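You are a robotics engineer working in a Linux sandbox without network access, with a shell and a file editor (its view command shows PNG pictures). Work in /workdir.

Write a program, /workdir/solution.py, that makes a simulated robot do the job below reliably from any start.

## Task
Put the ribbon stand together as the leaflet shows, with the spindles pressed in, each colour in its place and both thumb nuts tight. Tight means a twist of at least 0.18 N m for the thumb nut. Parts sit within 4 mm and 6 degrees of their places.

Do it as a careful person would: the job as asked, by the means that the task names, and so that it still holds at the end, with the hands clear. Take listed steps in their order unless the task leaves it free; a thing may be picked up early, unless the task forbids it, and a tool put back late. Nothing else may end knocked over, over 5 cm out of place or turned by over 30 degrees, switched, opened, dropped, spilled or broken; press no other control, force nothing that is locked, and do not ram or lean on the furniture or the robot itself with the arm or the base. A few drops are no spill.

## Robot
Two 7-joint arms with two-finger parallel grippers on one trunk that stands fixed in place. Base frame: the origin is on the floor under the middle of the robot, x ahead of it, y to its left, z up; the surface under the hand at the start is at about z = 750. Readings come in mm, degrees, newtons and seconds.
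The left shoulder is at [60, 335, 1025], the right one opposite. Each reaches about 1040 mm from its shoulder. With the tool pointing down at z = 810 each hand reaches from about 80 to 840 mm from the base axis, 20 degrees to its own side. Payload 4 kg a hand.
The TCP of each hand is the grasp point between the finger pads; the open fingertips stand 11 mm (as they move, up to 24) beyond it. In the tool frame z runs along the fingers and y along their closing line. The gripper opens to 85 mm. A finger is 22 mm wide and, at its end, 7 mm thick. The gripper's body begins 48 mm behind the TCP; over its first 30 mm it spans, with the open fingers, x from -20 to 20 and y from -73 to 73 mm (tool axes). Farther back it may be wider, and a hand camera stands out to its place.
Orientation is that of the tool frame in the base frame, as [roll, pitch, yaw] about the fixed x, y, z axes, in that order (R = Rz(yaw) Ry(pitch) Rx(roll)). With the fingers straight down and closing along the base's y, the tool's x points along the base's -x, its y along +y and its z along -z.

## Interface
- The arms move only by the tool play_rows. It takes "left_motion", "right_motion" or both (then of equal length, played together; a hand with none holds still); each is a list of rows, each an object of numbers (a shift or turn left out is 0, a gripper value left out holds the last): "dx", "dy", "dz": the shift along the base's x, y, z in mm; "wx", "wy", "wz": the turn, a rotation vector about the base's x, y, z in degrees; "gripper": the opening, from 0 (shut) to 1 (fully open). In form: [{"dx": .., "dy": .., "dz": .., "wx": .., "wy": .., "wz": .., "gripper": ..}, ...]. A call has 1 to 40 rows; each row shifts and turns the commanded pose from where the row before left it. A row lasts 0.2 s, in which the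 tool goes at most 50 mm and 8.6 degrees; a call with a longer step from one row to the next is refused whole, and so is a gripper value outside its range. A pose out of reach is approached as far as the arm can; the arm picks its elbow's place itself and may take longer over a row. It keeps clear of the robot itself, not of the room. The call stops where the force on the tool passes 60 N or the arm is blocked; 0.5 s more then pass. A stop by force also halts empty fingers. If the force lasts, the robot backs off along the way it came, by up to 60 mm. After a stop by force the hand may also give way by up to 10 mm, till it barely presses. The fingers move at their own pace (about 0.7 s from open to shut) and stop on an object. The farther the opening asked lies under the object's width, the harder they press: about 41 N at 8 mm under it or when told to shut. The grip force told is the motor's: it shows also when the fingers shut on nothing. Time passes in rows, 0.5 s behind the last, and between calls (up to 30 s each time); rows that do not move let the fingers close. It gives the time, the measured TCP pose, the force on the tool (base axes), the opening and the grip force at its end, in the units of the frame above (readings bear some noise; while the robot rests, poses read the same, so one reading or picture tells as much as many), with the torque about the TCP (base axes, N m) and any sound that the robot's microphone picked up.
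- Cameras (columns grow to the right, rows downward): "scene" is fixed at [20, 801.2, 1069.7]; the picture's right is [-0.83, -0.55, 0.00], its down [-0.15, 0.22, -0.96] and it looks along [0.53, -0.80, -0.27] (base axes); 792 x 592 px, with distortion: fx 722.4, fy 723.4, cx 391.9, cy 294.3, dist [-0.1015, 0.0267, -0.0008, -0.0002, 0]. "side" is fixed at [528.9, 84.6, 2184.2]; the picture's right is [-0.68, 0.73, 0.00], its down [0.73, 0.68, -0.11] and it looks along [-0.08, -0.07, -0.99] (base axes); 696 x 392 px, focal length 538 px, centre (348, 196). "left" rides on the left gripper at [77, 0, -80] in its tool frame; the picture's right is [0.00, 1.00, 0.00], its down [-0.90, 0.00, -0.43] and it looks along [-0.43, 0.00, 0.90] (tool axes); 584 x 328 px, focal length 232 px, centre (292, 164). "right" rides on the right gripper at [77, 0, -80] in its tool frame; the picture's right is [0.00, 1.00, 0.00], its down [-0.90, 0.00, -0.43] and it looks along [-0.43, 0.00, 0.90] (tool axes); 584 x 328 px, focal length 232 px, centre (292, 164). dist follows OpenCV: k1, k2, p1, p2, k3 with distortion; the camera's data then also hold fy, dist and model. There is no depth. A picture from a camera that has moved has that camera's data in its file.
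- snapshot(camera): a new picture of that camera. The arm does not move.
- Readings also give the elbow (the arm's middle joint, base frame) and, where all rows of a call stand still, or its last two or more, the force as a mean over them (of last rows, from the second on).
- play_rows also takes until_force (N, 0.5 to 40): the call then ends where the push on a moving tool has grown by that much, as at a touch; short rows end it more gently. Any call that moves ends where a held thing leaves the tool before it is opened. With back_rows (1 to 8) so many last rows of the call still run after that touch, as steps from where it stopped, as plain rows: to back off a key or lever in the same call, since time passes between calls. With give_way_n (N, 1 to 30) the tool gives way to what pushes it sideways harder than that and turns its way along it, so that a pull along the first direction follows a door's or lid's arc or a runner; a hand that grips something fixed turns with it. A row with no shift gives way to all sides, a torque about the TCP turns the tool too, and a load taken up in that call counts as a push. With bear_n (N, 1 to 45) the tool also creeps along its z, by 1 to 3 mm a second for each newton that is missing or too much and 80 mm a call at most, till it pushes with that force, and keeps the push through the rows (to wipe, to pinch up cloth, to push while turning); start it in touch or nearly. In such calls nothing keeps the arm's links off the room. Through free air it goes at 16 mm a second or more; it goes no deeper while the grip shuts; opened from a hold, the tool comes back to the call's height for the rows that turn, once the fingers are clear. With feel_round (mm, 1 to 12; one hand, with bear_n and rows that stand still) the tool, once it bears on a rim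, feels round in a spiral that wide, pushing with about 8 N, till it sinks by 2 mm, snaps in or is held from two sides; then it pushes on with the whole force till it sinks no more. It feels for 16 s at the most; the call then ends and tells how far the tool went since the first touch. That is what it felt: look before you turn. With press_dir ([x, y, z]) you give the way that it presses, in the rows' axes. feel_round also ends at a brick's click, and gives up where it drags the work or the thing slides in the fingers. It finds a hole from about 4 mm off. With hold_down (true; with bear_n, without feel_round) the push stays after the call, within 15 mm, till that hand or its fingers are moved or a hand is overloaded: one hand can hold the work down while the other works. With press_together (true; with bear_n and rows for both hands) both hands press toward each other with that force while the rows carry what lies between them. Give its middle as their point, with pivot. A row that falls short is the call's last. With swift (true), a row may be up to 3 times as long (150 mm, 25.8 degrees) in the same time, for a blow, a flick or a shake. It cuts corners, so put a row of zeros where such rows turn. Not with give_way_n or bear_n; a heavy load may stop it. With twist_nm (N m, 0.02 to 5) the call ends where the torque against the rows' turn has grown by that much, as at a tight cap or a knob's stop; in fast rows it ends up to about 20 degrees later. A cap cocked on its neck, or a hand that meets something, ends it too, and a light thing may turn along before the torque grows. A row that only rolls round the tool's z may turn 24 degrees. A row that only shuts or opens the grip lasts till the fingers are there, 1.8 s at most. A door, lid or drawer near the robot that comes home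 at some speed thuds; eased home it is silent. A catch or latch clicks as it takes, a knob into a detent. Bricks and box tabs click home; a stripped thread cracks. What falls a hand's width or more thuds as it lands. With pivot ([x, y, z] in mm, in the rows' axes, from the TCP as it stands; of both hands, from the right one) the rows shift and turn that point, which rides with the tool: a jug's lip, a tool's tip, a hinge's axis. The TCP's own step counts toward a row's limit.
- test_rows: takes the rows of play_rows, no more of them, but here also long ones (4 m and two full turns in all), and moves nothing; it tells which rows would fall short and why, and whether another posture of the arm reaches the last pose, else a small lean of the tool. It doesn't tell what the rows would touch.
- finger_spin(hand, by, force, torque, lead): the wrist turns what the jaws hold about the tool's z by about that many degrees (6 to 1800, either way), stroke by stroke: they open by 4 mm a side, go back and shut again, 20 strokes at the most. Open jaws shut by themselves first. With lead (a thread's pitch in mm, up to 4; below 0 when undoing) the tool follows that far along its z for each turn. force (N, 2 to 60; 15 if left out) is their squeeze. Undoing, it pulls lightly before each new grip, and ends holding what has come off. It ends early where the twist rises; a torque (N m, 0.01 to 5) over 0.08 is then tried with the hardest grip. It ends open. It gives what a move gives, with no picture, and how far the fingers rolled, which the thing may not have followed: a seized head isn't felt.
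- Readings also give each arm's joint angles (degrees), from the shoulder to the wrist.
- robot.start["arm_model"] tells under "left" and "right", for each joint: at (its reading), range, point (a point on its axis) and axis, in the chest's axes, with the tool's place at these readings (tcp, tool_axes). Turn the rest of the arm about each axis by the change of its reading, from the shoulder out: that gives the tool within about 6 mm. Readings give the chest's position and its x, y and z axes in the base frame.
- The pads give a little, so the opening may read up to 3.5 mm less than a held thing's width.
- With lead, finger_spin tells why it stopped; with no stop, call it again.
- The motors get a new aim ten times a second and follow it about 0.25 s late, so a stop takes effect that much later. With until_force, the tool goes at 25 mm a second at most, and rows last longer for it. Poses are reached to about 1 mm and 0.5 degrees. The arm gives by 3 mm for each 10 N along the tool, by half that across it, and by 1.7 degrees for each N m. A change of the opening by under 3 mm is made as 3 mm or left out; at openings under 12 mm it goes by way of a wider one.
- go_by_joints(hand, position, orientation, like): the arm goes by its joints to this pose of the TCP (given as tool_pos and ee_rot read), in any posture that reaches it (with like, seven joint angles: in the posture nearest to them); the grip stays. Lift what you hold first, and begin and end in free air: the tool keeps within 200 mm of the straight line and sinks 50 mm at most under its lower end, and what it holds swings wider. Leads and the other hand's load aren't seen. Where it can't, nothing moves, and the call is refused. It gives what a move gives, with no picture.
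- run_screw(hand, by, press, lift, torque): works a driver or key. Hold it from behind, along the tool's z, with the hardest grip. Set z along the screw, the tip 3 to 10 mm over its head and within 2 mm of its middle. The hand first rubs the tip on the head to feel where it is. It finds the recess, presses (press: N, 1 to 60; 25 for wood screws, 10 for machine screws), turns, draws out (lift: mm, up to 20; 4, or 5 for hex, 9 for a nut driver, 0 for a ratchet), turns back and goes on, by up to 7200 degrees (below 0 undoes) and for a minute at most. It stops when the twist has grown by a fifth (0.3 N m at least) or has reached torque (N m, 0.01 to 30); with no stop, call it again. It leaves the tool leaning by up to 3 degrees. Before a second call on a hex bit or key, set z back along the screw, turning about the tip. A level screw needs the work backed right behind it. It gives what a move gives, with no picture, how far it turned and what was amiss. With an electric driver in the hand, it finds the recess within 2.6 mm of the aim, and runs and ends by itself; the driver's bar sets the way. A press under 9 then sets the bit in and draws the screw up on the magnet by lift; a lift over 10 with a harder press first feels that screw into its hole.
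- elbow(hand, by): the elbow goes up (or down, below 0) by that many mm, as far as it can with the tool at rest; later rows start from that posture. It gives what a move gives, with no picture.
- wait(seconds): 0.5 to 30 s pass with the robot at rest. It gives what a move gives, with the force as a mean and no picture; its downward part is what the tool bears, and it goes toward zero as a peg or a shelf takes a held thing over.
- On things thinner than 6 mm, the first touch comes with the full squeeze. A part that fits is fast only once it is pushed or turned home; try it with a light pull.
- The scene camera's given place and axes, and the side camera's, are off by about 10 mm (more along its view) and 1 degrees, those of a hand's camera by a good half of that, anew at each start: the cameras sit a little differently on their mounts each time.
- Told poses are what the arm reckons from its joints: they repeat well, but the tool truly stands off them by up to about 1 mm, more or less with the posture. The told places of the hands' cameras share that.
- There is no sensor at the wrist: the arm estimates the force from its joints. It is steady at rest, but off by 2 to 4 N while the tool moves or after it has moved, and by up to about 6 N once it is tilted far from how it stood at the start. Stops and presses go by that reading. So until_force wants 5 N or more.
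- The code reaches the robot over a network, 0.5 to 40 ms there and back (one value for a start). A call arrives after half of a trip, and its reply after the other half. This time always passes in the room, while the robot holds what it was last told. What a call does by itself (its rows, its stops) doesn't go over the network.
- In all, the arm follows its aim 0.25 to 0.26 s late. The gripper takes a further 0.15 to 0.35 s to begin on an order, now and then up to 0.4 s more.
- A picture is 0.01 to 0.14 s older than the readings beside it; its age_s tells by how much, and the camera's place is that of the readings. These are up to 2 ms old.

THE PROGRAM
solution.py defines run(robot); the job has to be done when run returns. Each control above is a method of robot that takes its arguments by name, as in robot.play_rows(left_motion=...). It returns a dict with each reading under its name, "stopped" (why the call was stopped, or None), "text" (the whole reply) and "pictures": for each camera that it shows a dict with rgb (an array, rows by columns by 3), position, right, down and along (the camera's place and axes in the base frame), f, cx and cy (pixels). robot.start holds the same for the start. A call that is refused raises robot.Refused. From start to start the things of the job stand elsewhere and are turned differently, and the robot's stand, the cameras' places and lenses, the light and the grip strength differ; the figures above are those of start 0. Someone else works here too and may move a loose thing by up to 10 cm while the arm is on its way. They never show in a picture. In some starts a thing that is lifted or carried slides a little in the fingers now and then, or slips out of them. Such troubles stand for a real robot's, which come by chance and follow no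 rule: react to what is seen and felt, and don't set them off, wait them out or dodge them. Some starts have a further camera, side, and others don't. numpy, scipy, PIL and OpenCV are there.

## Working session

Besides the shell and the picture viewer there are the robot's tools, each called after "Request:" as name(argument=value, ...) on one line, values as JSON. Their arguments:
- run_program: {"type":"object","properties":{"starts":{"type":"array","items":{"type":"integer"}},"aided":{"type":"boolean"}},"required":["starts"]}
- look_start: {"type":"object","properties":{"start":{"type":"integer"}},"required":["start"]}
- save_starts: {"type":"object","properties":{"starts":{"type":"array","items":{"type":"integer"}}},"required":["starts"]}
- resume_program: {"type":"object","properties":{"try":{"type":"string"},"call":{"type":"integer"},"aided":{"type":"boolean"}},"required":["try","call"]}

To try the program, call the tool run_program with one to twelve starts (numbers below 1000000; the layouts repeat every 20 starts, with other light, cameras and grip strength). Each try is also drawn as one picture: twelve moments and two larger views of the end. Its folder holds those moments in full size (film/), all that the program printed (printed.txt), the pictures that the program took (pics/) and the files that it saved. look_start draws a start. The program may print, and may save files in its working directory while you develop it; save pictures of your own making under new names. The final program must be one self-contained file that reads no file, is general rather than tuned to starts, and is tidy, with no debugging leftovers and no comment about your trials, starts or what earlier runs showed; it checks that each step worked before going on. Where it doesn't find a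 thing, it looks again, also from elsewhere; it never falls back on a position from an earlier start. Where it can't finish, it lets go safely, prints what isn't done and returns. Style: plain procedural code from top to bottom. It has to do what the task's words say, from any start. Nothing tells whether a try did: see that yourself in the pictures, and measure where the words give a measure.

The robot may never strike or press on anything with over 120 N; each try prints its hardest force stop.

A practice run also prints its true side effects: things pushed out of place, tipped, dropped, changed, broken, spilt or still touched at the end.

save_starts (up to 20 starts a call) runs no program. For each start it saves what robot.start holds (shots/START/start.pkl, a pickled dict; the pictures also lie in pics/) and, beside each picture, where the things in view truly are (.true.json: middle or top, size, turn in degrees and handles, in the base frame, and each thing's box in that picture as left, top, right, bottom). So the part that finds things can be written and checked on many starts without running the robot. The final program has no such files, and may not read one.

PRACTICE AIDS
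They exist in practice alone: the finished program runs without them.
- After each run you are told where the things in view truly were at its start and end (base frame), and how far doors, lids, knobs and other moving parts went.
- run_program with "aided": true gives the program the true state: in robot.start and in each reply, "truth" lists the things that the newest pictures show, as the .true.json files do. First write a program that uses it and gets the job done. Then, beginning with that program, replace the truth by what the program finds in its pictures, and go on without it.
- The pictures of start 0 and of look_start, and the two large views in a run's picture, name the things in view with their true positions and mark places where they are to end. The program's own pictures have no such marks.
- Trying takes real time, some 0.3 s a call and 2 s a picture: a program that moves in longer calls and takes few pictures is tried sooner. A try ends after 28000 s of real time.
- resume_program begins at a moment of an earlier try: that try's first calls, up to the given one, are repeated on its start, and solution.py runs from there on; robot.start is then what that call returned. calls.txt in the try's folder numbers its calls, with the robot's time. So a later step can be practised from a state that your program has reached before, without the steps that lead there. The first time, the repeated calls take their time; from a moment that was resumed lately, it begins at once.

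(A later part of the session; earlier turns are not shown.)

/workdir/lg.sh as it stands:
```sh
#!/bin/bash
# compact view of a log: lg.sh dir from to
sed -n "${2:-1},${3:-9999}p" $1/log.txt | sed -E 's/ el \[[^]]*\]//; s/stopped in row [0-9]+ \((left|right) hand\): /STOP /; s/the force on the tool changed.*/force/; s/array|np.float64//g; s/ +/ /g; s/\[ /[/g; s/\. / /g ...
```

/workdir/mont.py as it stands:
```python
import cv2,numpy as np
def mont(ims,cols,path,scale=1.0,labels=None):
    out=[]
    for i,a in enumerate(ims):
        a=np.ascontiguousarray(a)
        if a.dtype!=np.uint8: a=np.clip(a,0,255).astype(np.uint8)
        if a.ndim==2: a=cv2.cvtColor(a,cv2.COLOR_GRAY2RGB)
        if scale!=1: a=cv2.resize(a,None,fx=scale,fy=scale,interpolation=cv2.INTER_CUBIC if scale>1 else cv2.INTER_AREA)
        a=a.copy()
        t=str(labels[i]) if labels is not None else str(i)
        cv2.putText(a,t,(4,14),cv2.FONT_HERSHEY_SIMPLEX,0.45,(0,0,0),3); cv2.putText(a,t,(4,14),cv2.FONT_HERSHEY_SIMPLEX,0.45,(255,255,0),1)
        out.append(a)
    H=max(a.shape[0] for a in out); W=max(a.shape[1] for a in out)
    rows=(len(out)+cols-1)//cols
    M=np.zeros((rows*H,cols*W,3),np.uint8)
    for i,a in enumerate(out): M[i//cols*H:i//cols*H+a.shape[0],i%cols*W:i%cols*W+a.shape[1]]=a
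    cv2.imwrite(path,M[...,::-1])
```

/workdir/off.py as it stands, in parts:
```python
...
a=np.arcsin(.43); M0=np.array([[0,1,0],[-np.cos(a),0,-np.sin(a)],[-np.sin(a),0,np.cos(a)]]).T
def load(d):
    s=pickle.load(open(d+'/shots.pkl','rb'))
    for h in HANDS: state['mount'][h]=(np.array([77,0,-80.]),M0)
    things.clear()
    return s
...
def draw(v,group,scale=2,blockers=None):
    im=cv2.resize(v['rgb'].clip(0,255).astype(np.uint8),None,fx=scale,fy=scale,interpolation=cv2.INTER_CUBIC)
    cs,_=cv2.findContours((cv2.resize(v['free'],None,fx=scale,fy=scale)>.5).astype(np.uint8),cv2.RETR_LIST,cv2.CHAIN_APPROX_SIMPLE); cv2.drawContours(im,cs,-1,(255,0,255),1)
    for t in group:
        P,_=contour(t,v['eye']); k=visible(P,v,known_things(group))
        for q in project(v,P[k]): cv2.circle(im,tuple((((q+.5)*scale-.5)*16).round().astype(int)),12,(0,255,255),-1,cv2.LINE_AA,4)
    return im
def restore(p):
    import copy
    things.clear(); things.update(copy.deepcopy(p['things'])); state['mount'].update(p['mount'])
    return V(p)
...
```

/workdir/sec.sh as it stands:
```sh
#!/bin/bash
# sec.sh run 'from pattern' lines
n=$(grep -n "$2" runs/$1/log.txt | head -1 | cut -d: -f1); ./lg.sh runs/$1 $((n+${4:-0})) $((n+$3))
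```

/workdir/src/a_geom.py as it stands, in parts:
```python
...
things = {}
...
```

View /workdir/v/a.png

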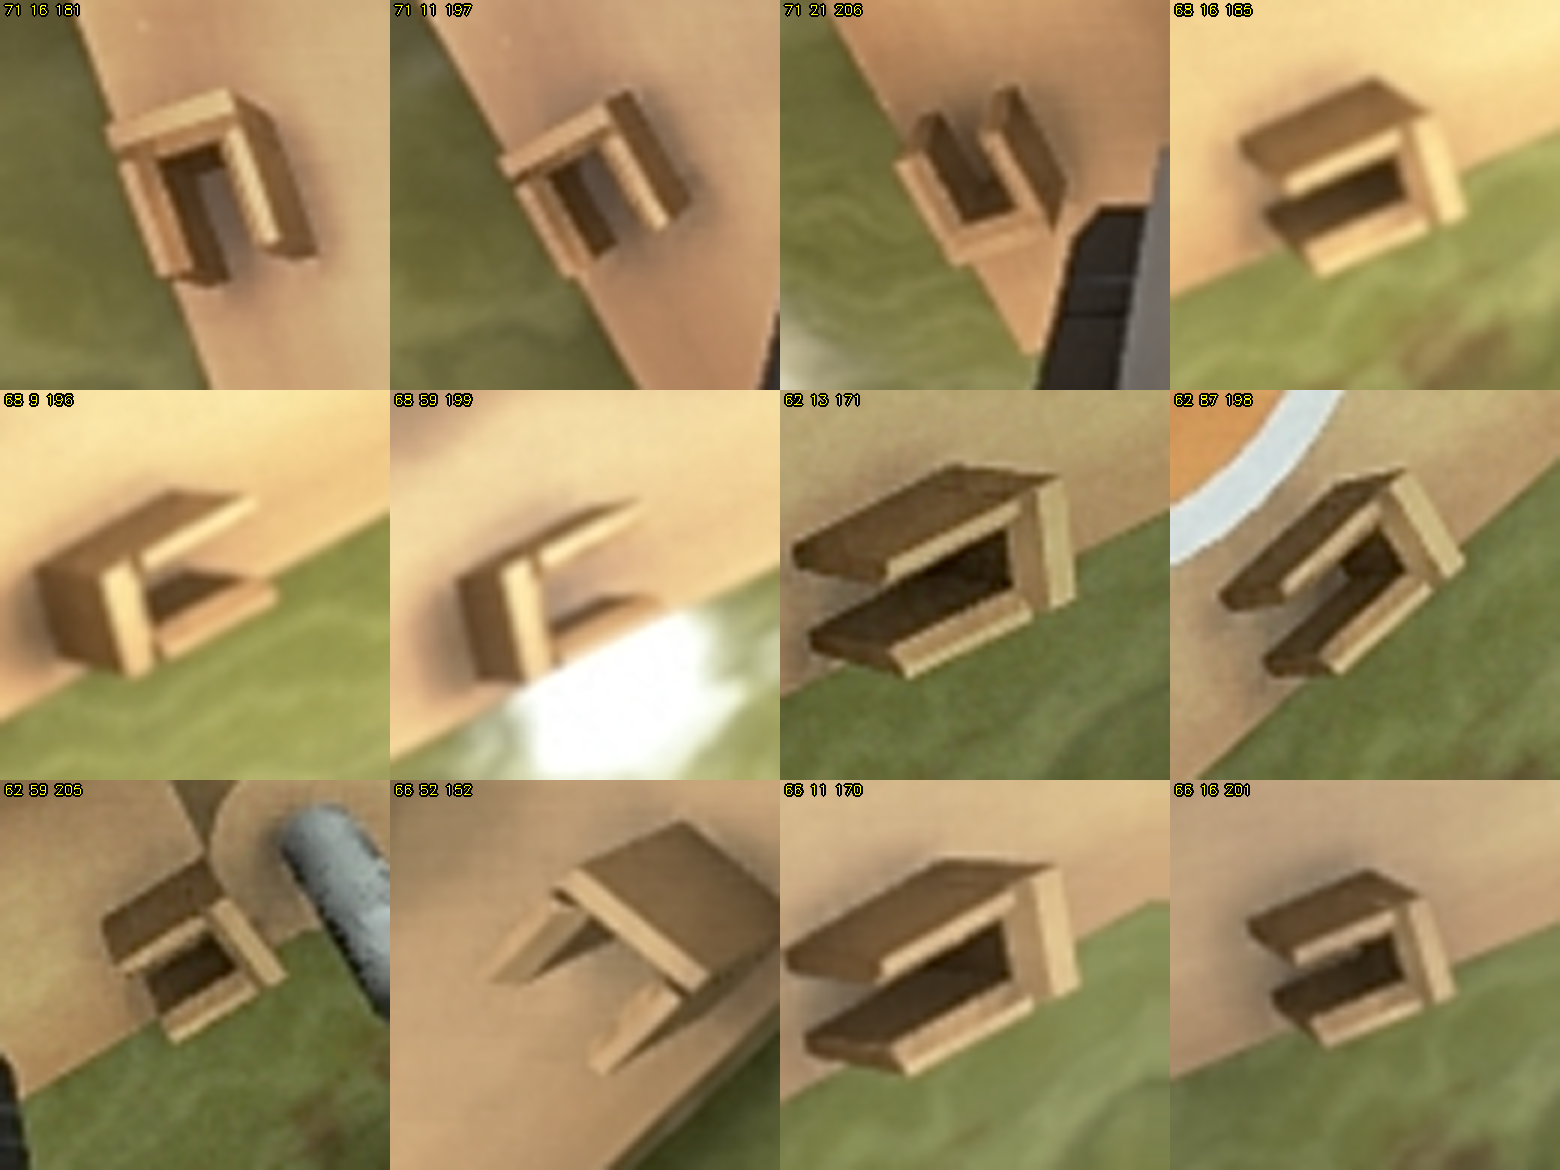

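```bash
cd /workdir && W=230 ./sec.sh 015_start61 'PLAN bar' 50; ls runs/015_start61/film; grep -n "stand True" runs/015_start61/log.txt | tail -3
```

```text
 477.4 PLAN bar {'hand': 'right', 'offset': 0, 'lean': 0, 'take': ([375.1, 49.9, 777.6, 90 , 0 , 0 ]), 'leave': ([567.2, 31.2, 892.6, 16.4, 0 , 0 ]), 'drop': (0.0), 'cost': (4.183676360053251)}
 480.6 move r [375.5 57.2 934 90 0 0 ] err [0.1 0.2 0.1 0.1 -0.2 -0.2] F [0.3, -0.6, -0.5] o 64.4 
 480.6 look 71 r take
 480.6 spot bar True [374.2 50.4 750 ] q0.92 q0.92 n203 vs truth [-0.8 0.4 0 ] tilt 0
 483.0 move r [374.2 50.4 804 90 0 0 ] err [0.4 -0.4 -0.2 -0.1 -0 0.2] F [0.5, 0.3, -0.5] o 44.5 
 483.0 look 72 r take
 483.0 spot bar True [374.3 50.5 750 ] q0.87 q0.87 n178 vs truth [-0.7 0.5 0 ] tilt 0
 483.9 move r [374.3 50.5 798 89.9 0 0 ] err [0.3 -0.1 0.2 -0 -0 0.2] F [0.2, 0.1, 0.0] o 44.5 
 485.5 move r [374.3 50.5 777.6 89.9 0 0 ] err [0.1 0.3 8.6 -0 -0 -0.1] F [0.3, -0.1, 0.4] o 44.5 8 STOP force
 487.8 move r [374.4 50.8 929 89.9 0 -0.1] err [-0.4 -0.3 0.1 0 0.1 0 ] F [0.6, -0.4, -0.5] o 44.5 
 487.8 TAKE bar loose
 487.8 PLAN bar {'hand': 'left', 'offset': 0, 'lean': 0, 'take': ([374.3, 50.5, 777.6, -90.1, 0 , 0 ]), 'leave': ([567.2, 31.2, 892.6, 16.4, 0 , 0 ]), 'drop': (0.0), 'cost': (4.662444786432893)}
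 492.2 move r [400 -430 944 -45 0 0.] err [-0.1 -0.9 0.4 -0.4 -0.2 0.3] F [-0.7, -1.2, -0.6] o 44.5 
 496.6 move l [371.1 43.3 934 -90.1 0 0 ] err [0.4 -1.3 -1 0.3 -0.2 -0 ] F [0.0, 4.0, 1.9] o 64.4 
 496.6 look 73 l take
 496.6 spot bar True [375.5 49.3 750 ] q0.95 q0.95 n201 vs truth [0.5 -0.7 0 ] tilt 0
 498.9 move l [375.5 49.3 804 -90.1 0 0 ] err [-0 -0.5 -0.6 0.3 -0.1 -0.1] F [0.9, 1.8, 1.8] o 44.5 
 498.9 look 74 l take
 498.9 spot bar True [374.7 49.1 750 ] q0.90 q0.90 n161 vs truth [-0.3 -0.9 0 ] tilt 0
 499.9 move l [374.7 49.1 798 -90.1 0 0 ] err [0.5 -0.2 0.3 -0.2 -0.1 -0.1] F [0.4, 1.5, 2.8] o 44.5 
 501.4 move l [374.7 49.1 777.6 -90.1 0 0 ] err [-0 -0.4 9.9 -0.1 -0.2 0.2] F [1.9, 1.4, 3.6] o 44.5 8 STOP force
 503.8 move l [374.7 48.7 929 -90.2 -0.2 0.2] err [0 -0.1 0.2 0 -0 -0.1] F [0.2, 0.2, 0.7] o 44.5 
 503.8 TAKE bar loose
 503.8 PLAN bar {'hand': 'right', 'offset': 0, 'lean': 0, 'take': ([374.7, 49.1, 777.6, 89.9, 0 , 0 ]), 'leave': ([567.2, 31.2, 892.6, 16.4, 0 , 0 ]), 'drop': (0.0), 'cost': (7.181628046344737)}
 508.2 move l [400 430 944 45 0 0.] err [-0.3 -0.5 0.2 -0.1 0.1 -0.1] F [-0.3, -0.3, 0.4] o 44.5 
 512.5 move r [375.2 56.3 934 89.9 0 0 ] err [-0.8 -1.2 -0.2 -0.2 0.1 0.1] F [0.1, 0.0, -0.7] o 64.4 
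 512.5 look 75 r take
 512.5 spot bar True [374.6 50.3 750 ] q0.92 q0.92 n203 vs truth [-0.4 0.3 0 ] tilt 0
 514.9 move r [374.6 50.3 804 90 0 0 ] err [-0.9 -0.4 0.3 -0.3 0.1 0.1] F [-0.6, 0.0, -1.2] o 44.5 
 514.9 look 76 r take
 514.9 spot bar True [374.4 50.7 750 ] q0.85 q0.85 n178 vs truth [-0.6 0.7 0 ] tilt 0
 515.9 move r [374.4 50.7 798 90 0 0 ] err [-0.4 -0.8 0.1 -0.3 0.1 0.2] F [0.4, -0.2, -1.4] o 44.5 
 517.5 move r [374.4 50.7 777.6 90 0 0 ] err [0 0.4 8.6 0 -0.1 0 ] F [0.0, 0.6, -0.2] o 44.5 8 STOP force
 519.8 move r [374.4 51.1 929 90 -0.1 0 ] err [-0.4 -0.2 -0.1 0 0 0 ] F [0.0, 0.3, -0.3] o 44.5 
 519.8 TAKE bar loose
 519.8 PLAN bar {'hand': 'left', 'offset': 0, 'lean': 0, 'take': ([374.4, 50.7, 777.6, -90 , 0 , 0 ]), 'leave': ([567.2, 31.2, 892.6, 16.4, 0 , 0 ]), 'drop': (0.0), 'cost': (7.662150836940002)}
 524.2 move r [400 -430 944 -45 0 0.] err [-0.2 -0.8 -0.2 -0.2 -0.1 0.2] F [0.6, -0.3, -1.2] o 44.5 
 528.5 move l [371.2 43.4 934 -90 0 0 ] err [-0.2 -0.3 -0.1 0 -0 -0.3] F [0.3, 1.8, 0.4] o 64.4 
 528.5 look 77 l take
 528.5 spot bar True [375.4 49.4 750 ] q0.95 q0.95 n201 vs truth [0.4 -0.6 0 ] tilt 0
 530.9 move l [375.4 49.4 804 -90.1 0 0 ] err [-0.1 0.2 0.1 -0.4 0.2 -0 ] F [-1.1, 1.0, 1.9] o 44.5 
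 530.9 look 78 l take
 530.9 spot bar True [374.6 49.8 750 ] q0.87 q0.87 n161 vs truth [-0.4 -0.2 0 ] tilt 0
 531.9 move l [374.6 49.8 798 -90.2 0 0 ] err [-0.1 0.6 -0.3 0.3 0.1 -0.1] F [-0.4, 0.6, 2.3] o 44.5 
 533.3 move l [374.6 49.8 777.6 -90.2 0 0 ] err [0.7 0.6 10.2 0.3 0.1 0 ] F [-1.3, 0.8, 2.7] o 44.5 8 STOP force
 535.9 move l [375.3 50.4 929 -89.9 0.1 0 ] err [-0.5 -0.1 -0.2 -0.5 0 0 ] F [0.4, 0.6, -1.0] o 44.5 
 535.9 TAKE bar loose
 535.9 PLAN bar {'hand': 'left', 'offset': 0, 'lean': 24, 'take': ([374.6, 57.4, 778.5, -90.2, 24 , 0 ]), 'leave': ([560 , 29.1, 893.5, 16.4, 24 , 0 ]), 'drop': (0.0), 'cost': (8.164278216039785)}
 537.7 move l [371.6 117 934 -90.2 24 0 ] err [-0.5 -0.1 0.1 -0 -0 0.2] F [-0.6, 1.2, 0.3] o 64.4 
 537.7 look 79 l take
 537.7 spot bar True [374.7 50 750 ] q0.95 q0.95 n232 vs truth [-0.3 0 0 ] tilt 0
00_0s.png
01_32s.png
02_63s.png
03_93s.png
04_126s.png
05_162s.png
06_210s.png
07_263s.png
08_326s.png
09_425s.png
10_529s.png
11_624s.png
424:  466.6  stand True [562.2  48.6 750. ] -73.62 q0.71 n523 vs truth [0.2 0.6 0.5] tilt 0
428:  469.2  stand True [562.1  48.7 750. ] -73.35 q0.53 n275 vs truth [0.1 0.7 0.5] tilt 0
436:  477.4  stand True [562.1  48.5 750. ] -73.64 q0.67 n895 vs truth [0.1 0.5 0.5] tilt 0
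```

```bash
cd /workdir && cat > t42.py <<'E'
from off import *
s=load('runs/015_start61')
ims=[]
for i in (71,72,73,74):
    v=restore(s[i]); ims.append(draw(v,[things['stand']],1.4))
mont(ims,2,'v/a.png')
st=things['stand']
print([ (st['at']+st['axes']@[x,y,20.5]).round(1) for x in(-55,55) for y in (-145,145)])
print([ (st['at']+st['axes']@[18,y,115]).round(1) for y in (-132,132)])
print([(t['name'],t['centre'],t.get('size'),t.get('yaw')) for t in s[72]['truth']])
E
python t42.py
```

```text
[array([407.5,  60.4, 770.5]), array([685.8, 142.1, 770.5]), array([438.5, -45.1, 770.5]), array([716.8,  36.5, 770.5])]
[array([440.6,  -6. , 865. ]), array([693.9,  68.4, 865. ])]
[('ribbon stand base', [562.0, 48.0, 818.0], [290.0, 110.0, 137.0], -164.0), ('white ribbon spool', [646.0, 53.0, 795.0], [56.0, 56.0, 42.0], -93.0), ('red ribbon spool', [646.0, 54.0, 827.0], [56.0, 56.0, 21.0], -87.0), ('pink ribbon spool', [646.0, 53.0, 848.0], [56.0, 56.0, 21.0], -96.0), ('yellow ribbon spool', [567.0, 30.0, 788.0], [56.0, 56.0, 28.0], -90.0), ('green ribbon spool', [568.0, 31.0, 816.0], [56.0, 56.0, 28.0], -96.0), ('purple ribbon spool', [567.0, 31.0, 844.0], [56.0, 56.0, 28.0], -90.0), ('black ribbon spool', [489.0, 8.0, 785.0], [56.0, 56.0, 21.0], -99.0), ('orange ribbon spool', [489.0, 7.0, 806.0], [56.0, 56.0, 21.0], -85.0), ('blue ribbon spool', [489.0, 7.0, 827.0], [56.0, 56.0, 21.0], -89.0), ('brown ribbon spool', [489.0, 8.0, 848.0], [56.0, 56.0, 21.0], -93.0), ('ribbon guide', [555.0, 90.0, 798.0], [220.0, 8.0, 40.0], -163.0), ('top bar', [375.0, 50.0, 756.0], [290.0, 28.0, 12.0], -90.0), ('spindle', [567.0, 31.0, 817.0], [22.0, 22.0, 119.0], -94.0), ('spindle', [646.0, 54.0, 817.0], [22.0, 22.0, 119.0], -91.0), ('spindle', [488.0, 8.0, 817.0], [22.0, 22.0, 119.0], -89.0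)]
```

View /workdir/v/a.png

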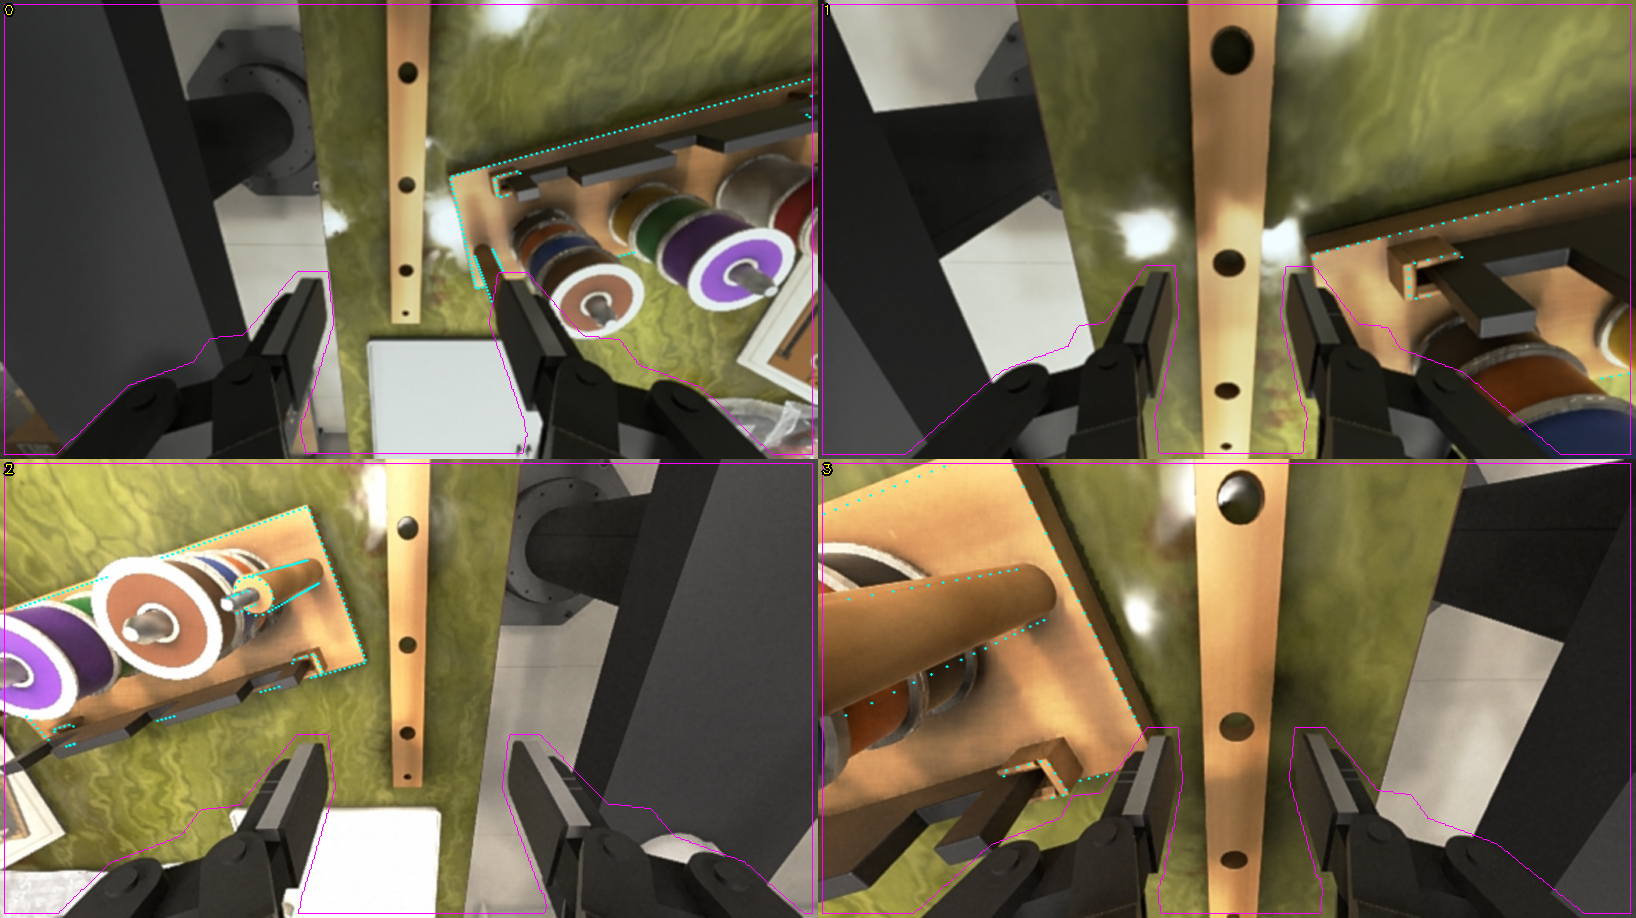

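```bash
cd /workdir && for r in 015_start68 015_start71 015_start72 014_start40 014_start43 014_start51; do echo == $r; grep -n "SEATED guide" -B1 runs/$r/log.txt | head -1 | cut -c1-150; W=150 ./sec.sh $r 'TAKE bar held' 24 3 | grep -v " look " | sed '/SEATED bar/q'; done
```

```text
== 015_start68
419-  457.8  stand True [615.2 100.2 750. ] -0.16 q0.73 n869 vs truth [0.2 0.2 0.5] tilt 0
 478.6 inhand bar True shift [-0.2 0.1 -0 ] tilt 0.2 q0.86 n67 vs truth [-0.1 0 0.2] tilt 0
 478.6 stand True [615.6 98.7 750 ] -0.25 q0.67 n314 vs truth [0.6 -1.3 0.5] tilt 0
 479.8 move l [633.5 98.4 927.1 -90.1 0 0.2] err [0.2 0.2 0 -0.3 0.2 -0 ] F [-0.2, -0.7, -2.1] o 28.1 
 479.8 inhand bar True shift [0 0 0.] tilt 0.2 q0.78 n106 vs truth [-0.3 -0.3 0 ] tilt 0
 479.8 stand True [615.6 98.8 750 ] -0.29 q0.64 n313 vs truth [0.6 -1.2 0.5] tilt 0
 481.4 move l [633.6 98.5 919.1 -90.2 0 0.2] err [0.4 -0.1 0.2 -0.2 -0.3 -0 ] F [-0.2, -0.7, -2.8] o 28.1 
 483.4 move l [633.6 98.5 892.6 -90.2 0 0.2] err [0.4 -0.1 0.6 -0 -0 -0 ] F [1.3, -0.1, -2.1] o 28.1 7 
 484.8 fingers l 36 -> 36.4 Tz 0.19 
 485.9 move l [633.8 98.5 929 -90.2 0 0.2] err [0.2 0.1 -0.3 -0 -0 -0 ] F [0.9, -0.1, -1.2] o 36.4 
 485.9 PLACE bar placed True
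 487.2 move l [635 137.9 944 -90.2 0 0 ] err [0.1 -0.1 0.3 0.2 -0.1 0.3] F [1.0, -1.4, -1.7] o 85.0 
 487.2 stand True [615.8 98.8 750 ] -0.37 q0.66 n564 vs truth [0.8 -1.2 0.5] tilt 0
 487.2 SEATED bar True q0.86 n153 vs truth [-0.2 -0.3 -0 ] tilt 0
== 015_start71
415-  447.2  stand True [677.8  13.2 750. ] -86.96 q0.67 n871 vs truth [-0.2  0.2  0.5] tilt 0
 464.7 inhand bar True shift [0.1 -0.1 0 ] tilt 0.3 q0.82 n62 vs truth [0.1 0.1 -0.3] tilt 0
 464.7 stand True [677.7 13.2 750 ] -86.83 q0.64 n294 vs truth [-0.3 0.2 0.5] tilt 0
 465.9 move r [676.3 -5 927 3 7.9 -0 ] err [0.3 -0.2 -0.3 -0.1 0.3 0 ] F [-0.5, 1.5, 0.8] o 28.0 
 465.9 inhand bar True shift [-0 -0 -0.] tilt 0.3 q0.81 n64 vs truth [0.1 0.1 0.7] tilt 0
 465.9 stand True [677.8 13.2 750 ] -86.81 q0.64 n294 vs truth [-0.2 0.2 0.5] tilt 0
 467.5 move r [676.4 -5.1 919 3.1 7.9 -0 ] err [0.4 -0.1 -0.5 -0.2 0.3 0 ] F [-0.7, 1.0, 1.6] o 28.0 
 469.5 move r [676.4 -5.1 892.5 3.1 7.9 -0 ] err [0.9 -0 0.7 -0.2 -0 0 ] F [1.3, 1.0, 2.0] o 28.0 7 
 470.6 fingers r 36 -> 36.8 Tz 0.05 
 471.7 move r [676.8 -5.1 929 3 7.9 -0 ] err [-0.2 -0.3 -0.2 -0.1 -0.1 0 ] F [-0.9, 0.0, 1.1] o 36.8 
 471.7 PLACE bar placed True
 473.0 move r [636.5 -2.9 944 3 7.9 0 ] err [0.2 0.2 0.1 0.2 0.1 0.1] F [-0.2, -0.7, 0.7] o 84.8 
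 473.0 stand True [678.1 13.3 750 ] -87.02 q0.71 n632 vs truth [0.1 0.3 0.5] tilt 0
 473.0 SEATED bar True q0.84 n157 vs truth [0.1 0.4 -0 ] tilt 0
== 015_start72
411-  430.0  stand True [665.  149.9 750. ] -0.12 q0.72 n904 vs truth [ 0.  -0.1  0.5] tilt 0
 451.1 inhand bar True shift [0.3 -0.1 0 ] tilt 0.2 q0.85 n70 vs truth [0.6 -2.2 -0.2] tilt 0
 451.1 stand True [665.3 148.4 750 ] -0.4 q0.65 n284 vs truth [0.3 -1.6 0.5] tilt 0
 452.3 move l [683.1 148.3 926.9 -90.3 -0.1 0.1] err [-0.2 0.2 -0.5 0.1 0.2 0.1] F [-0.1, 2.2, -1.2] o 28.1 
 452.3 inhand bar True shift [-0 -0 -0.] tilt 0.2 q0.83 n70 vs truth [0.1 -1.6 0.5] tilt 0
 452.3 stand True [665.4 148 750 ] -0.37 q0.67 n306 vs truth [0.4 -2 0.5] tilt 0
 453.9 move l [683.2 147.8 918.9 -90.3 -0.1 0.1] err [0 -0.2 0.2 0.2 -0.2 -0.1] F [-0.9, 3.6, 0.1] o 28.1 
 455.8 move l [683.2 147.8 892.4 -90.3 -0.1 0.1] err [0.1 -0 0.6 0.1 -0.1 -0.1] F [-1.5, 1.4, 2.6] o 28.1 7 
 456.9 fingers l 36 -> 36.3 Tz 0.11 
 458.0 move l [683.2 147.8 929 -90.2 -0.1 0.1] err [0.2 -0.4 -0.3 0 -0.1 -0.1] F [-0.6, 1.0, -0.1] o 36.3 
 458.0 PLACE bar placed True
 459.6 move l [685.5 184.1 944 -90.2 -0.2 0 ] err [-0 0.2 0.5 0 0.2 -0.1] F [-0.6, -0.2, -0.6] o 85.1 
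 459.6 stand True [665.2 147.9 750 ] -0.38 q0.69 n570 vs truth [0.2 -2.1 0.5] tilt 0
 459.6 SEATED bar True q0.76 n154 vs truth [0.2 -1.2 -0 ] tilt 0
== 014_start40
437-  469.8  stand True [515.5  -0.2 749.6] 0.05 q0.62 n889 vs truth [ 0.5 -0.2  0.1] tilt 0
 484.0 inhand bar True shift [0.1 0.1 -0 ] tilt 0.7 q0.85 n77 vs truth [-0.2 0.7 -0.8] tilt 0
 484.0 stand True [515 -0.7 750.3] -0.25 q0.65 n275 vs truth [-0 -0.7 0.8] tilt 0
 485.3 move r [532.9 -0.8 927.1 89.7 0.4 0 ] err [0 -0.2 -0.7 0.1 -0 -0 ] F [1.9, -0.5, -0.6] o 28.1 
 485.3 inhand bar True shift [-0.1 0 -0 ] tilt 0.0 q0.78 n68 vs truth [0 -0.1 -1.4] tilt 0
 485.3 stand True [514.9 -0.1 750.1] -0.24 q0.63 n269 vs truth [-0.1 -0.1 0.6] tilt 0
 486.8 move r [532.7 -0.1 918.9 89.7 0.4 0 ] err [-0.3 -0.2 0 0.1 0 -0 ] F [1.2, -0.7, -0.4] o 28.1 
 488.8 move r [532.7 -0.1 892.4 89.7 0.4 0 ] err [-0.1 -0.2 0 0.1 -0.2 -0 ] F [1.5, -1.0, -0.1] o 28.1 7 
 489.9 fingers r 36 -> 36.7 Tz -0.06 
 491.0 move r [532.7 -0.2 929 89.7 0.3 0 ] err [0.1 0 0.6 0.2 0 -0 ] F [1.8, -0.7, -2.0] o 36.4 
 491.0 PLACE bar placed 
 492.6 move r [538.3 -30.7 944 89.8 0.3 0 ] err [0.1 0.2 0 0 0 0 ] F [1.5, -0.3, 0.0] o 85.3 
 492.6 stand True [514.7 -0.5 749.1] 0.03 q0.65 n581 vs truth [-0.3 -0.5 -0.4] tilt 0
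 492.6 SEATED bar True q0.80 n156 vs truth [0.7 0.5 -0.9] tilt 0
== 014_start43
425-  456.8  stand True [563.6   0.5 749.1] 0.12 q0.59 n870 vs truth [-1.4  0.5 -0.4] tilt 0
 477.7 inhand bar True shift [0.6 -0.7 -0 ] tilt 1.0 q0.72 n82 vs truth [1.7 0.3 0.1] tilt 0
 477.7 stand True [565.8 -0.9 751.1] 0.28 q0.68 n287 vs truth [0.8 -0.9 1.6] tilt 0
 478.9 move l [583 -0.6 927.6 -89.7 -1.3 0.1] err [-0 0.4 -0.2 0 0.3 0 ] F [0.7, 0.4, -1.5] o 28.1 
 478.9 inhand bar True shift [-0.4 0.1 0 ] tilt 1.2 q0.83 n63 vs truth [0.7 0.8 -0.1] tilt 1
 478.9 stand True [565.4 -0.9 751.4] 0.27 q0.68 n290 vs truth [0.4 -0.9 1.9] tilt 0
 480.5 move l [582.7 -0.4 919.9 -89.8 0.2 0.1] err [0.5 0.1 -0.2 0.1 -0.1 0.1] F [0.7, -1.6, -2.1] o 28.1 
 482.4 move l [582.7 -0.4 893.4 -89.8 0.2 0.1] err [0.3 0.1 0.1 0.1 -0.1 0.1] F [2.1, -0.1, 0.8] o 28.1 7 
 483.5 fingers l 36 -> 36.4 Tz 0.11 
 484.6 move l [582.8 -0.4 929 -89.8 0.2 0.1] err [-0.3 -0.4 0.6 -0 0.1 -0.1] F [-0.1, -0.3, 0.8] o 36.4 
 484.6 PLACE bar placed 
 486.2 move l [585.3 30.2 944 -89.8 0.2 0 ] err [-0 -0 -0.1 0.1 0.1 0.1] F [-0.3, -0.3, 1.1] o 85.3 
 486.2 stand True [565.7 -1.1 750.4] 0.21 q0.66 n581 vs truth [0.7 -1.1 0.9] tilt 0
 486.2 SEATED bar True q0.81 n156 vs truth [0.7 -0 0.4] tilt 0
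== 014_start51
419-  451.5  stand True [677.9  12.9 750.1] -87.12 q0.62 n808 vs truth [-0.1 -0.1  0.6] tilt 0
 468.0 inhand bar True shift [0 0.2 0 ] tilt 1.0 q0.78 n63 vs truth [0.1 -0.6 -0 ] tilt 0
 468.0 stand True [678.1 12.6 750 ] -87.09 q0.61 n278 vs truth [0.1 -0.4 0.5] tilt 0
 469.6 move r [675.3 -5.3 927 2.8 9 -0.1] err [-0.5 -0.2 -0.2 -0.2 -0.1 0.3] F [0.0, 0.4, 0.4] o 28.0 
 469.6 inhand bar True shift [0 0 -0.] tilt 0.3 q0.78 n63 vs truth [0.4 -0.5 -0.2] tilt 1
 469.6 stand True [678.4 12.9 750.7] -87.1 q0.62 n275 vs truth [0.4 -0.1 1.2] tilt 0
 471.1 move r [675.7 -5 919.7 2.8 8.9 -0.1] err [0 -0.3 -0.3 -0.2 -0 0.3] F [-0.8, -0.9, 1.0] o 28.0 
 473.0 move r [675.7 -5 893.2 2.8 8.9 -0.1] err [0.2 -0.3 -0.1 0.3 -0.2 -0.2] F [0.8, -0.1, 3.6] o 28.0 7 
 474.1 fingers r 36 -> 36.5 Tz -0.16 
 475.2 move r [675.8 -5.1 929 2.9 8.8 -0.2] err [-0.1 0 -0.7 0.2 -0.1 -0.1] F [0.2, -0.1, 0.4] o 36.5 
 475.2 PLACE bar placed 
 476.8 move r [640.4 -3.5 944 3 8.8 0 ] err [-0.3 -0.4 0.7 0 0.1 0 ] F [-0.4, -0.1, 2.4] o 84.8 
 476.8 stand True [678.3 12.6 750.4] -87.05 q0.62 n620 vs truth [0.3 -0.4 0.9] tilt 0
 476.8 SEATED bar True q0.79 n158 vs truth [1.2 -0.4 0.4] tilt 0
```

```bash
cd /workdir && grep -h " spin " runs/015_start{68,71,72}/log.txt runs/014_*/log.txt | cut -c1-330; grep -h "finger_spin" runs/015_start68/calls.txt | cut -c1-300; W=170 ./sec.sh 015_start71 'SEATED nut 1' 75 | grep -v " look "
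```

```text
  704.6  spin True [633.2 231.7 907.2 -38.4   0.4   0.4] fingers rolled: 553.0 strokes: 6 stopped: the twist at the wrist rose to the torque asked for
  930.8  spin False [632.9 -32.1 907.7   9.7  -1.1  -0.1] fingers rolled: 553.0 strokes: 6 stopped: the twist at the wrist rose to the torque asked for
  949.8  spin False [632.6 -32.2 908.5  15.    0.4  -0. ] fingers rolled: 2.0 strokes: 2 stopped: the twist at the wrist rose to the torque asked for
 1100.0  spin True [546.6  -9.  906.4  -1.2   0.7   0.3] fingers rolled: 553.0 strokes: 6 stopped: the twist at the wrist rose to the torque asked for
  676.3  spin False [683.4 280.3 908.2 -34.8   0.7   0.9] fingers rolled: 553.0 strokes: 6 stopped: the twist at the wrist rose to the torque asked for
  694.7  spin False [684.4 280.4 909.3  -7.6  -0.2  -0.1] fingers rolled: 1.0 strokes: 2 stopped: the twist at the wrist rose to the torque asked for
  703.9  spin True [ 532.3  132.4  908.1 -160.5   -0.3    0.5] fingers rolled: 502.0 strokes: 5 stopped: the twist at the wrist rose to the torque asked for
  921.0  spin True [ 532.9 -132.3  907.2 -108.9   -0.4    0.5] fingers rolled: 502.0 strokes: 5 stopped: the twist at the wrist rose to the torque asked for
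  702.4  spin True [583.2 132.1 909.7 -48.1   0.5   0.1] fingers rolled: 553.0 strokes: 6 stopped: the twist at the wrist rose to the torque asked for
  924.5  spin True [ 582.8 -131.5  901.4   -2.9    0.3    0.5] fingers rolled: 553.0 strokes: 6 stopped: the twist at the wrist rose to the torque asked for
325 579.5 s finger_spin
326 639.4 s finger_spin
327 704.6 s finger_spin
354 805.1 s finger_spin
355 865.2 s finger_spin
356 930.8 s finger_spin
363 949.8 s finger_spin
 559.3 SEATED nut 1 True q0.83 n39 
 563.2 move r [400 -430 944 -45 0 0.] err [-0.6 -0.5 0.4 0 -0 0.2] F [0.2, 0.4, 2.4] o 85.1 
 567.1 move l [801.8 -0 946.3 16.1 34 0 ] err [-0.9 -1.2 0.2 0.3 -0.2 -0.1] F [-2.3, 2.4, -2.6] o 42.4 
 567.1 stand True [678.6 13.2 750 ] -87.0 q0.69 n211 vs truth [0.6 0.2 0.5] tilt 0
 568.3 move l [801.9 -0.6 926.3 16.1 34 0 ] err [-0.8 -0.4 0.6 0.2 -0.2 -0.1] F [-0.9, 0.9, -0.6] o 42.4 
 569.8 move l [801.9 -0.6 911.3 16.1 34 0 ] err [0.5 -0.7 -0.4 -0 0.1 -0.1] F [-2.2, 0.8, 0.0] o 42.4 8 
 570.5 move l [801.6 0.6 911.3 8.9 34 0 ] err [-0.3 -0.9 0.8 -0.1 0.1 0.1] F [-1.4, 0.5, -1.0] o 42.4 
 571.2 move l [801.5 1.8 911.3 1.6 34 0 ] err [-1 -0.7 -1.9 -0.2 0.1 0.1] F [-1.8, 2.0, 0.3] o 42.4 
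 572.1 move l [801.5 3.1 911.3 -5.7 34 0 ] err [0.4 0.7 0.8 0.1 0.3 0.1] F [-0.4, 0.6, -0.3] o 42.4 
 573.0 move l [801.7 4.3 911.3 -12.9 34 0 ] err [0.5 0.6 0.4 -0.2 -0.1 0.2] F [-0.6, 2.2, -1.1] o 42.4 
 573.7 move l [802.1 5.6 911.3 -20.2 34 0 ] err [-0.6 -1.9 -0.7 0.1 0.1 -0.3] F [-2.7, 0.9, -1.0] o 42.4 
 574.5 move l [802.6 6.7 911.3 -27.5 34 0 ] err [0.1 1.3 0.4 0.4 0 -0.1] F [-1.5, 2.3, -0.5] o 42.4 
 575.4 move l [803.3 7.8 911.3 -34.8 34 0 ] err [0.5 0.3 -0.1 -0.1 0 0 ] F [-0.8, 0.7, -1.3] o 42.4 
 576.1 move l [804 8.8 911.3 -42 34 0 ] err [-0 -0.8 1.6 -0.2 0.2 0.3] F [-1.2, 1.9, 0.3] o 42.4 
 577.0 move l [804.9 9.7 911.3 -49.3 34 0 ] err [0.8 0.3 0.5 -0.2 -0.2 -0 ] F [-0.7, 0.7, 1.1] o 42.4 
 577.7 move l [805.9 10.4 911.3 -56.6 34 0 ] err [-0.4 0.5 -0.5 -0 -0.2 0 ] F [-0.7, 1.9, -0.6] o 42.4 
 579.2 move l [807 11 911.3 -63.9 34 0 ] err [0.1 -0 1 -0 0.2 -0 ] F [-1.1, 1.2, 0.1] o 42.4 
 579.2 TWISTS [0.05, -0.08, -0.03, -0.09, 0.05, -0.05, 0.08, 0.02, 0.1, 0.13, 0.16] 0.031 42.4
 582.2 move l [801.9 -0.6 911.1 16.1 34 0 ] err [-0.1 -0.7 1 -0.2 -0.2 0 ] F [0.0, 2.5, -1.2] o 42.4 
 583.4 fingers l 0 -> 25.9 Tz -0.22 
 584.1 move l [801.6 0.6 911.1 8.9 34 0 ] err [-0.6 0.1 0.9 0 0.1 0.1] F [-1.5, 3.7, 0.0] o 25.9 
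 584.8 move l [801.5 1.8 911.1 1.6 34 0 ] err [-0.4 -0.1 0.6 0.2 -0 0.1] F [-1.8, 1.4, 1.1] o 25.9 
 585.5 move l [801.5 3.1 911.1 -5.7 34 0 ] err [-0.3 -0.1 0.5 -0 0.1 -0.2] F [-1.2, 1.8, 0.8] o 25.9 
 586.2 move l [801.7 4.3 911.1 -12.9 34 0 ] err [-0.3 0.1 0.6 0.1 0.1 -0.1] F [-2.2, 2.7, 1.8] o 25.9 
 587.0 move l [802.1 5.6 911.1 -20.2 34 0 ] err [-0.4 -0.1 0.3 -0.1 0.1 -0.2] F [-1.5, 0.8, -0.1] o 25.9 
 587.7 move l [802.6 6.7 911.1 -27.5 34 0 ] err [-0.3 -0.2 0.5 -0.1 0.1 -0.1] F [-2.5, 2.9, 3.8] o 25.9 
 588.4 move l [803.3 7.8 911.1 -34.8 34 0 ] err [-0.4 -0.2 0.4 0.1 -0.1 0.1] F [-2.5, 3.1, 3.9] o 25.9 
 589.1 move l [804 8.8 911.1 -42 34 0 ] err [-0.3 -0.1 0.6 -0.3 -0.2 0.1] F [-4.1, 0.7, 2.2] o 25.9 
 589.8 move l [804.9 9.7 911.1 -49.3 34 0 ] err [-0.3 -0.3 0.5 -0.1 -0.2 -0 ] F [-3.7, 2.3, 2.0] o 25.9 
 590.7 move l [805.9 10.4 911.1 -56.6 34 0 ] err [-0.5 -0.2 0.4 0.1 0 -0.3] F [-4.2, 2.3, 2.1] o 25.9 
 591.4 move l [807 11 911.1 -63.9 34 0 ] err [-0.3 -0.1 0.2 0.5 0.2 -0.1] F [-6.6, 2.6, 2.1] o 25.9 
 591.4 TWISTS [-0.12, 0.24, 0.02, 0.01, 0.16, 0.04, 0.11, 0.42, 0.19, 0.15, 0.29] 0.137 25.9
 593.7 fingers l 36 -> 36.0 Tz 0.22 
 597.4 move l [801.9 -0.6 910.9 16.1 34 0 ] err [1.8 1.1 -3.1 0.1 -0.3 -0 ] F [-1.8, 2.9, 0.0] o 36.0 
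 598.7 fingers l 0 -> 25.3 Tz -0.16 
 599.4 move l [801.6 0.6 910.9 8.9 34 0 ] err [2 0.4 -2.8 -0.1 -0.1 -0.1] F [2.1, -1.9, -1.6] o 25.3 
 600.1 move l [801.5 1.8 910.9 1.6 34 0 ] err [1.6 0.1 -2.7 0.2 0.4 -0.1] F [3.5, -2.6, -0.6] o 25.3 
 601.0 move l [801.5 3.1 910.9 -5.7 34 0 ] err [1.8 1.1 -2.7 0.2 0.2 -0 ] F [3.7, -2.0, -3.1] o 25.3 
 601.8 move l [801.7 4.3 910.9 -12.9 34 0 ] err [1.6 2.5 -2.8 -0.2 -0.1 0.1] F [5.8, -1.2, -5.3] o 25.3 
 602.5 move l [802.1 5.6 910.9 -20.2 34 0 ] err [1.6 2.6 -2.7 0.1 -0.2 0.2] F [6.5, -1.0, -7.1] o 25.3 
 603.2 move l [802.6 6.7 910.9 -27.5 34 0 ] err [0.8 2.9 -2.5 0.2 -0.3 0.2] F [6.6, 0.0, -6.2] o 25.3 
 603.9 move l [803.3 7.8 910.9 -34.8 34 0 ] err [-0.1 1 -2.4 0.1 -0.3 0.3] F [5.6, 0.6, -5.7] o 25.3 
 604.6 move l [804 8.8 910.9 -42 34 0 ] err [-0.3 0.5 -2.5 -0.2 -0.5 0.1] F [5.4, 0.1, -5.9] o 25.3 
 605.4 move l [804.9 9.7 910.9 -49.3 34 0 ] err [-0.9 -0.3 -2.1 0.1 -0.1 -0.1] F [2.6, 0.0, -5.9] o 25.3 
 606.1 move l [805.9 10.4 910.9 -56.6 34 0 ] err [-1.8 -0.6 -0.8 -0.1 -0.2 0.1] F [2.1, 1.0, -7.3] o 25.3 
 606.9 move l [807 11 910.9 -63.9 34 0 ] err [-1 -1.5 -2.9 -0.1 -0.2 -0.6] F [0.5, 2.7, -6.8] o 25.3 
 606.9 TWISTS [-0.02, -0.09, -0.07, 0.08, 0.18, 0.21, 0.23, 0.09, 0.32, 0.21, 0.13] 0.115 25.3
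 609.0 fingers l 36 -> 36.5 Tz 0.31 
 612.7 move l [801.9 -0.6 910.7 16.1 34 0 ] err [-1.4 -2.9 8.5 -0.4 0.4 0.3] F [-0.4, 1.0, 1.4] o 36.5 
 613.8 fingers l 0 -> 23.7 Tz -0.01 
 616.5 move l [807 11 910.7 -63.9 34 0 ] err [-2.1 1 9.4 0.5 0 -0.3] F [-8.9, 4.2, 9.7] o 23.2 
 618.5 fingers l 36 -> 36.5 Tz 0.2 
 621.4 move l [801.9 -0.6 910.5 16.1 34 0 ] err [2.2 -1.7 -10 0.3 0.2 -0.2] F [0.0, 0.9, 0.3] o 36.5 
 622.5 fingers l 0 -> 25.6 Tz 0.01 
 625.2 move l [807 11 910.5 -63.9 34 0 ] err [-0.6 0.6 -7.5 -0.1 -0.6 -0.3] F [-2.3, 1.2, -7.0] o 25.6 
 626.7 fingers l 36 -> 35.5 Tz 0.1 
 629.9 move l [801.9 -0.6 910.2 16.1 34 0 ] err [0.2 0.3 8.4 -0.3 0.5 0.7] F [-1.8, 0.4, -1.0] o 35.5 
 631.0 fingers l 0 -> 25.3 Tz 0.07 
 633.8 move l [807 11 910.2 -63.9 34 0 ] err [-0.6 1 7 0.1 0.1 -0.2] F [-8.8, 3.7, 8.4] o 25.3 
 635.3 fingers l 36 -> 36.5 Tz 0.26 
 638.4 move l [801.9 -0.6 910 16.1 34 0 ] err [1.3 -1 -6.7 0.3 0.2 -0.1] F [-2.2, 4.3, -0.3] o 36.8 
 639.7 fingers l 0 -> 24.8 Tz 0.1 
 642.4 move l [807 11 910 -63.9 34 0 ] err [-0.5 -1 -6.4 -0.2 -0.6 0 ] F [1.2, -1.3, -6.5] o 24.8 
 644.4 fingers l 36 -> 36.5 Tz 0.16 
 647.4 move l [801.9 -0.6 909.8 16.1 34 0 ] err [-0.4 0.2 5.8 0.1 0.5 0.1] F [0.0, 0.7, -1.2] o 36.5 
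 648.7 fingers l 0 -> 25.9 Tz -0.01 
 651.4 move l [807 11 909.8 -63.9 34 0 ] err [-1.2 0.4 6.1 -0.3 0.1 0 ] F [-8.6, 3.5, 6.6] o 25.6 
 653.0 fingers l 36 -> 35.5 Tz 0.16 
 655.9 move l [801.9 -0.6 909.6 16.1 34 0 ] err [1.9 0 -5.4 0.4 -0.3 0.2] F [0.8, 2.3, -1.4] o 35.5 
 657.0 fingers l 0 -> 25.9 Tz -0.06 
 659.7 move l [807 11 909.6 -63.9 34 0 ] err [-0.5 -0.2 -6.1 -0.1 -0.1 -0.3] F [0.7, -0.1, -6.5] o 25.9 
 661.6 fingers l 36 -> 35.5 Tz 0.29 
 664.6 move l [801.9 -0.6 909.3 16.1 34 0 ] err [0.6 0.2 5.3 0.3 0.4 0.2] F [-0.6, 1.1, -0.2] o 35.5 
 665.7 fingers l 0 -> 25.6 Tz 0.04 
 668.4 move l [807 11 909.3 -63.9 34 0 ] err [-0.6 0.1 5 -0.2 -0.1 0.2] F [-3.5, -0.1, 5.0] o 25.3 
```

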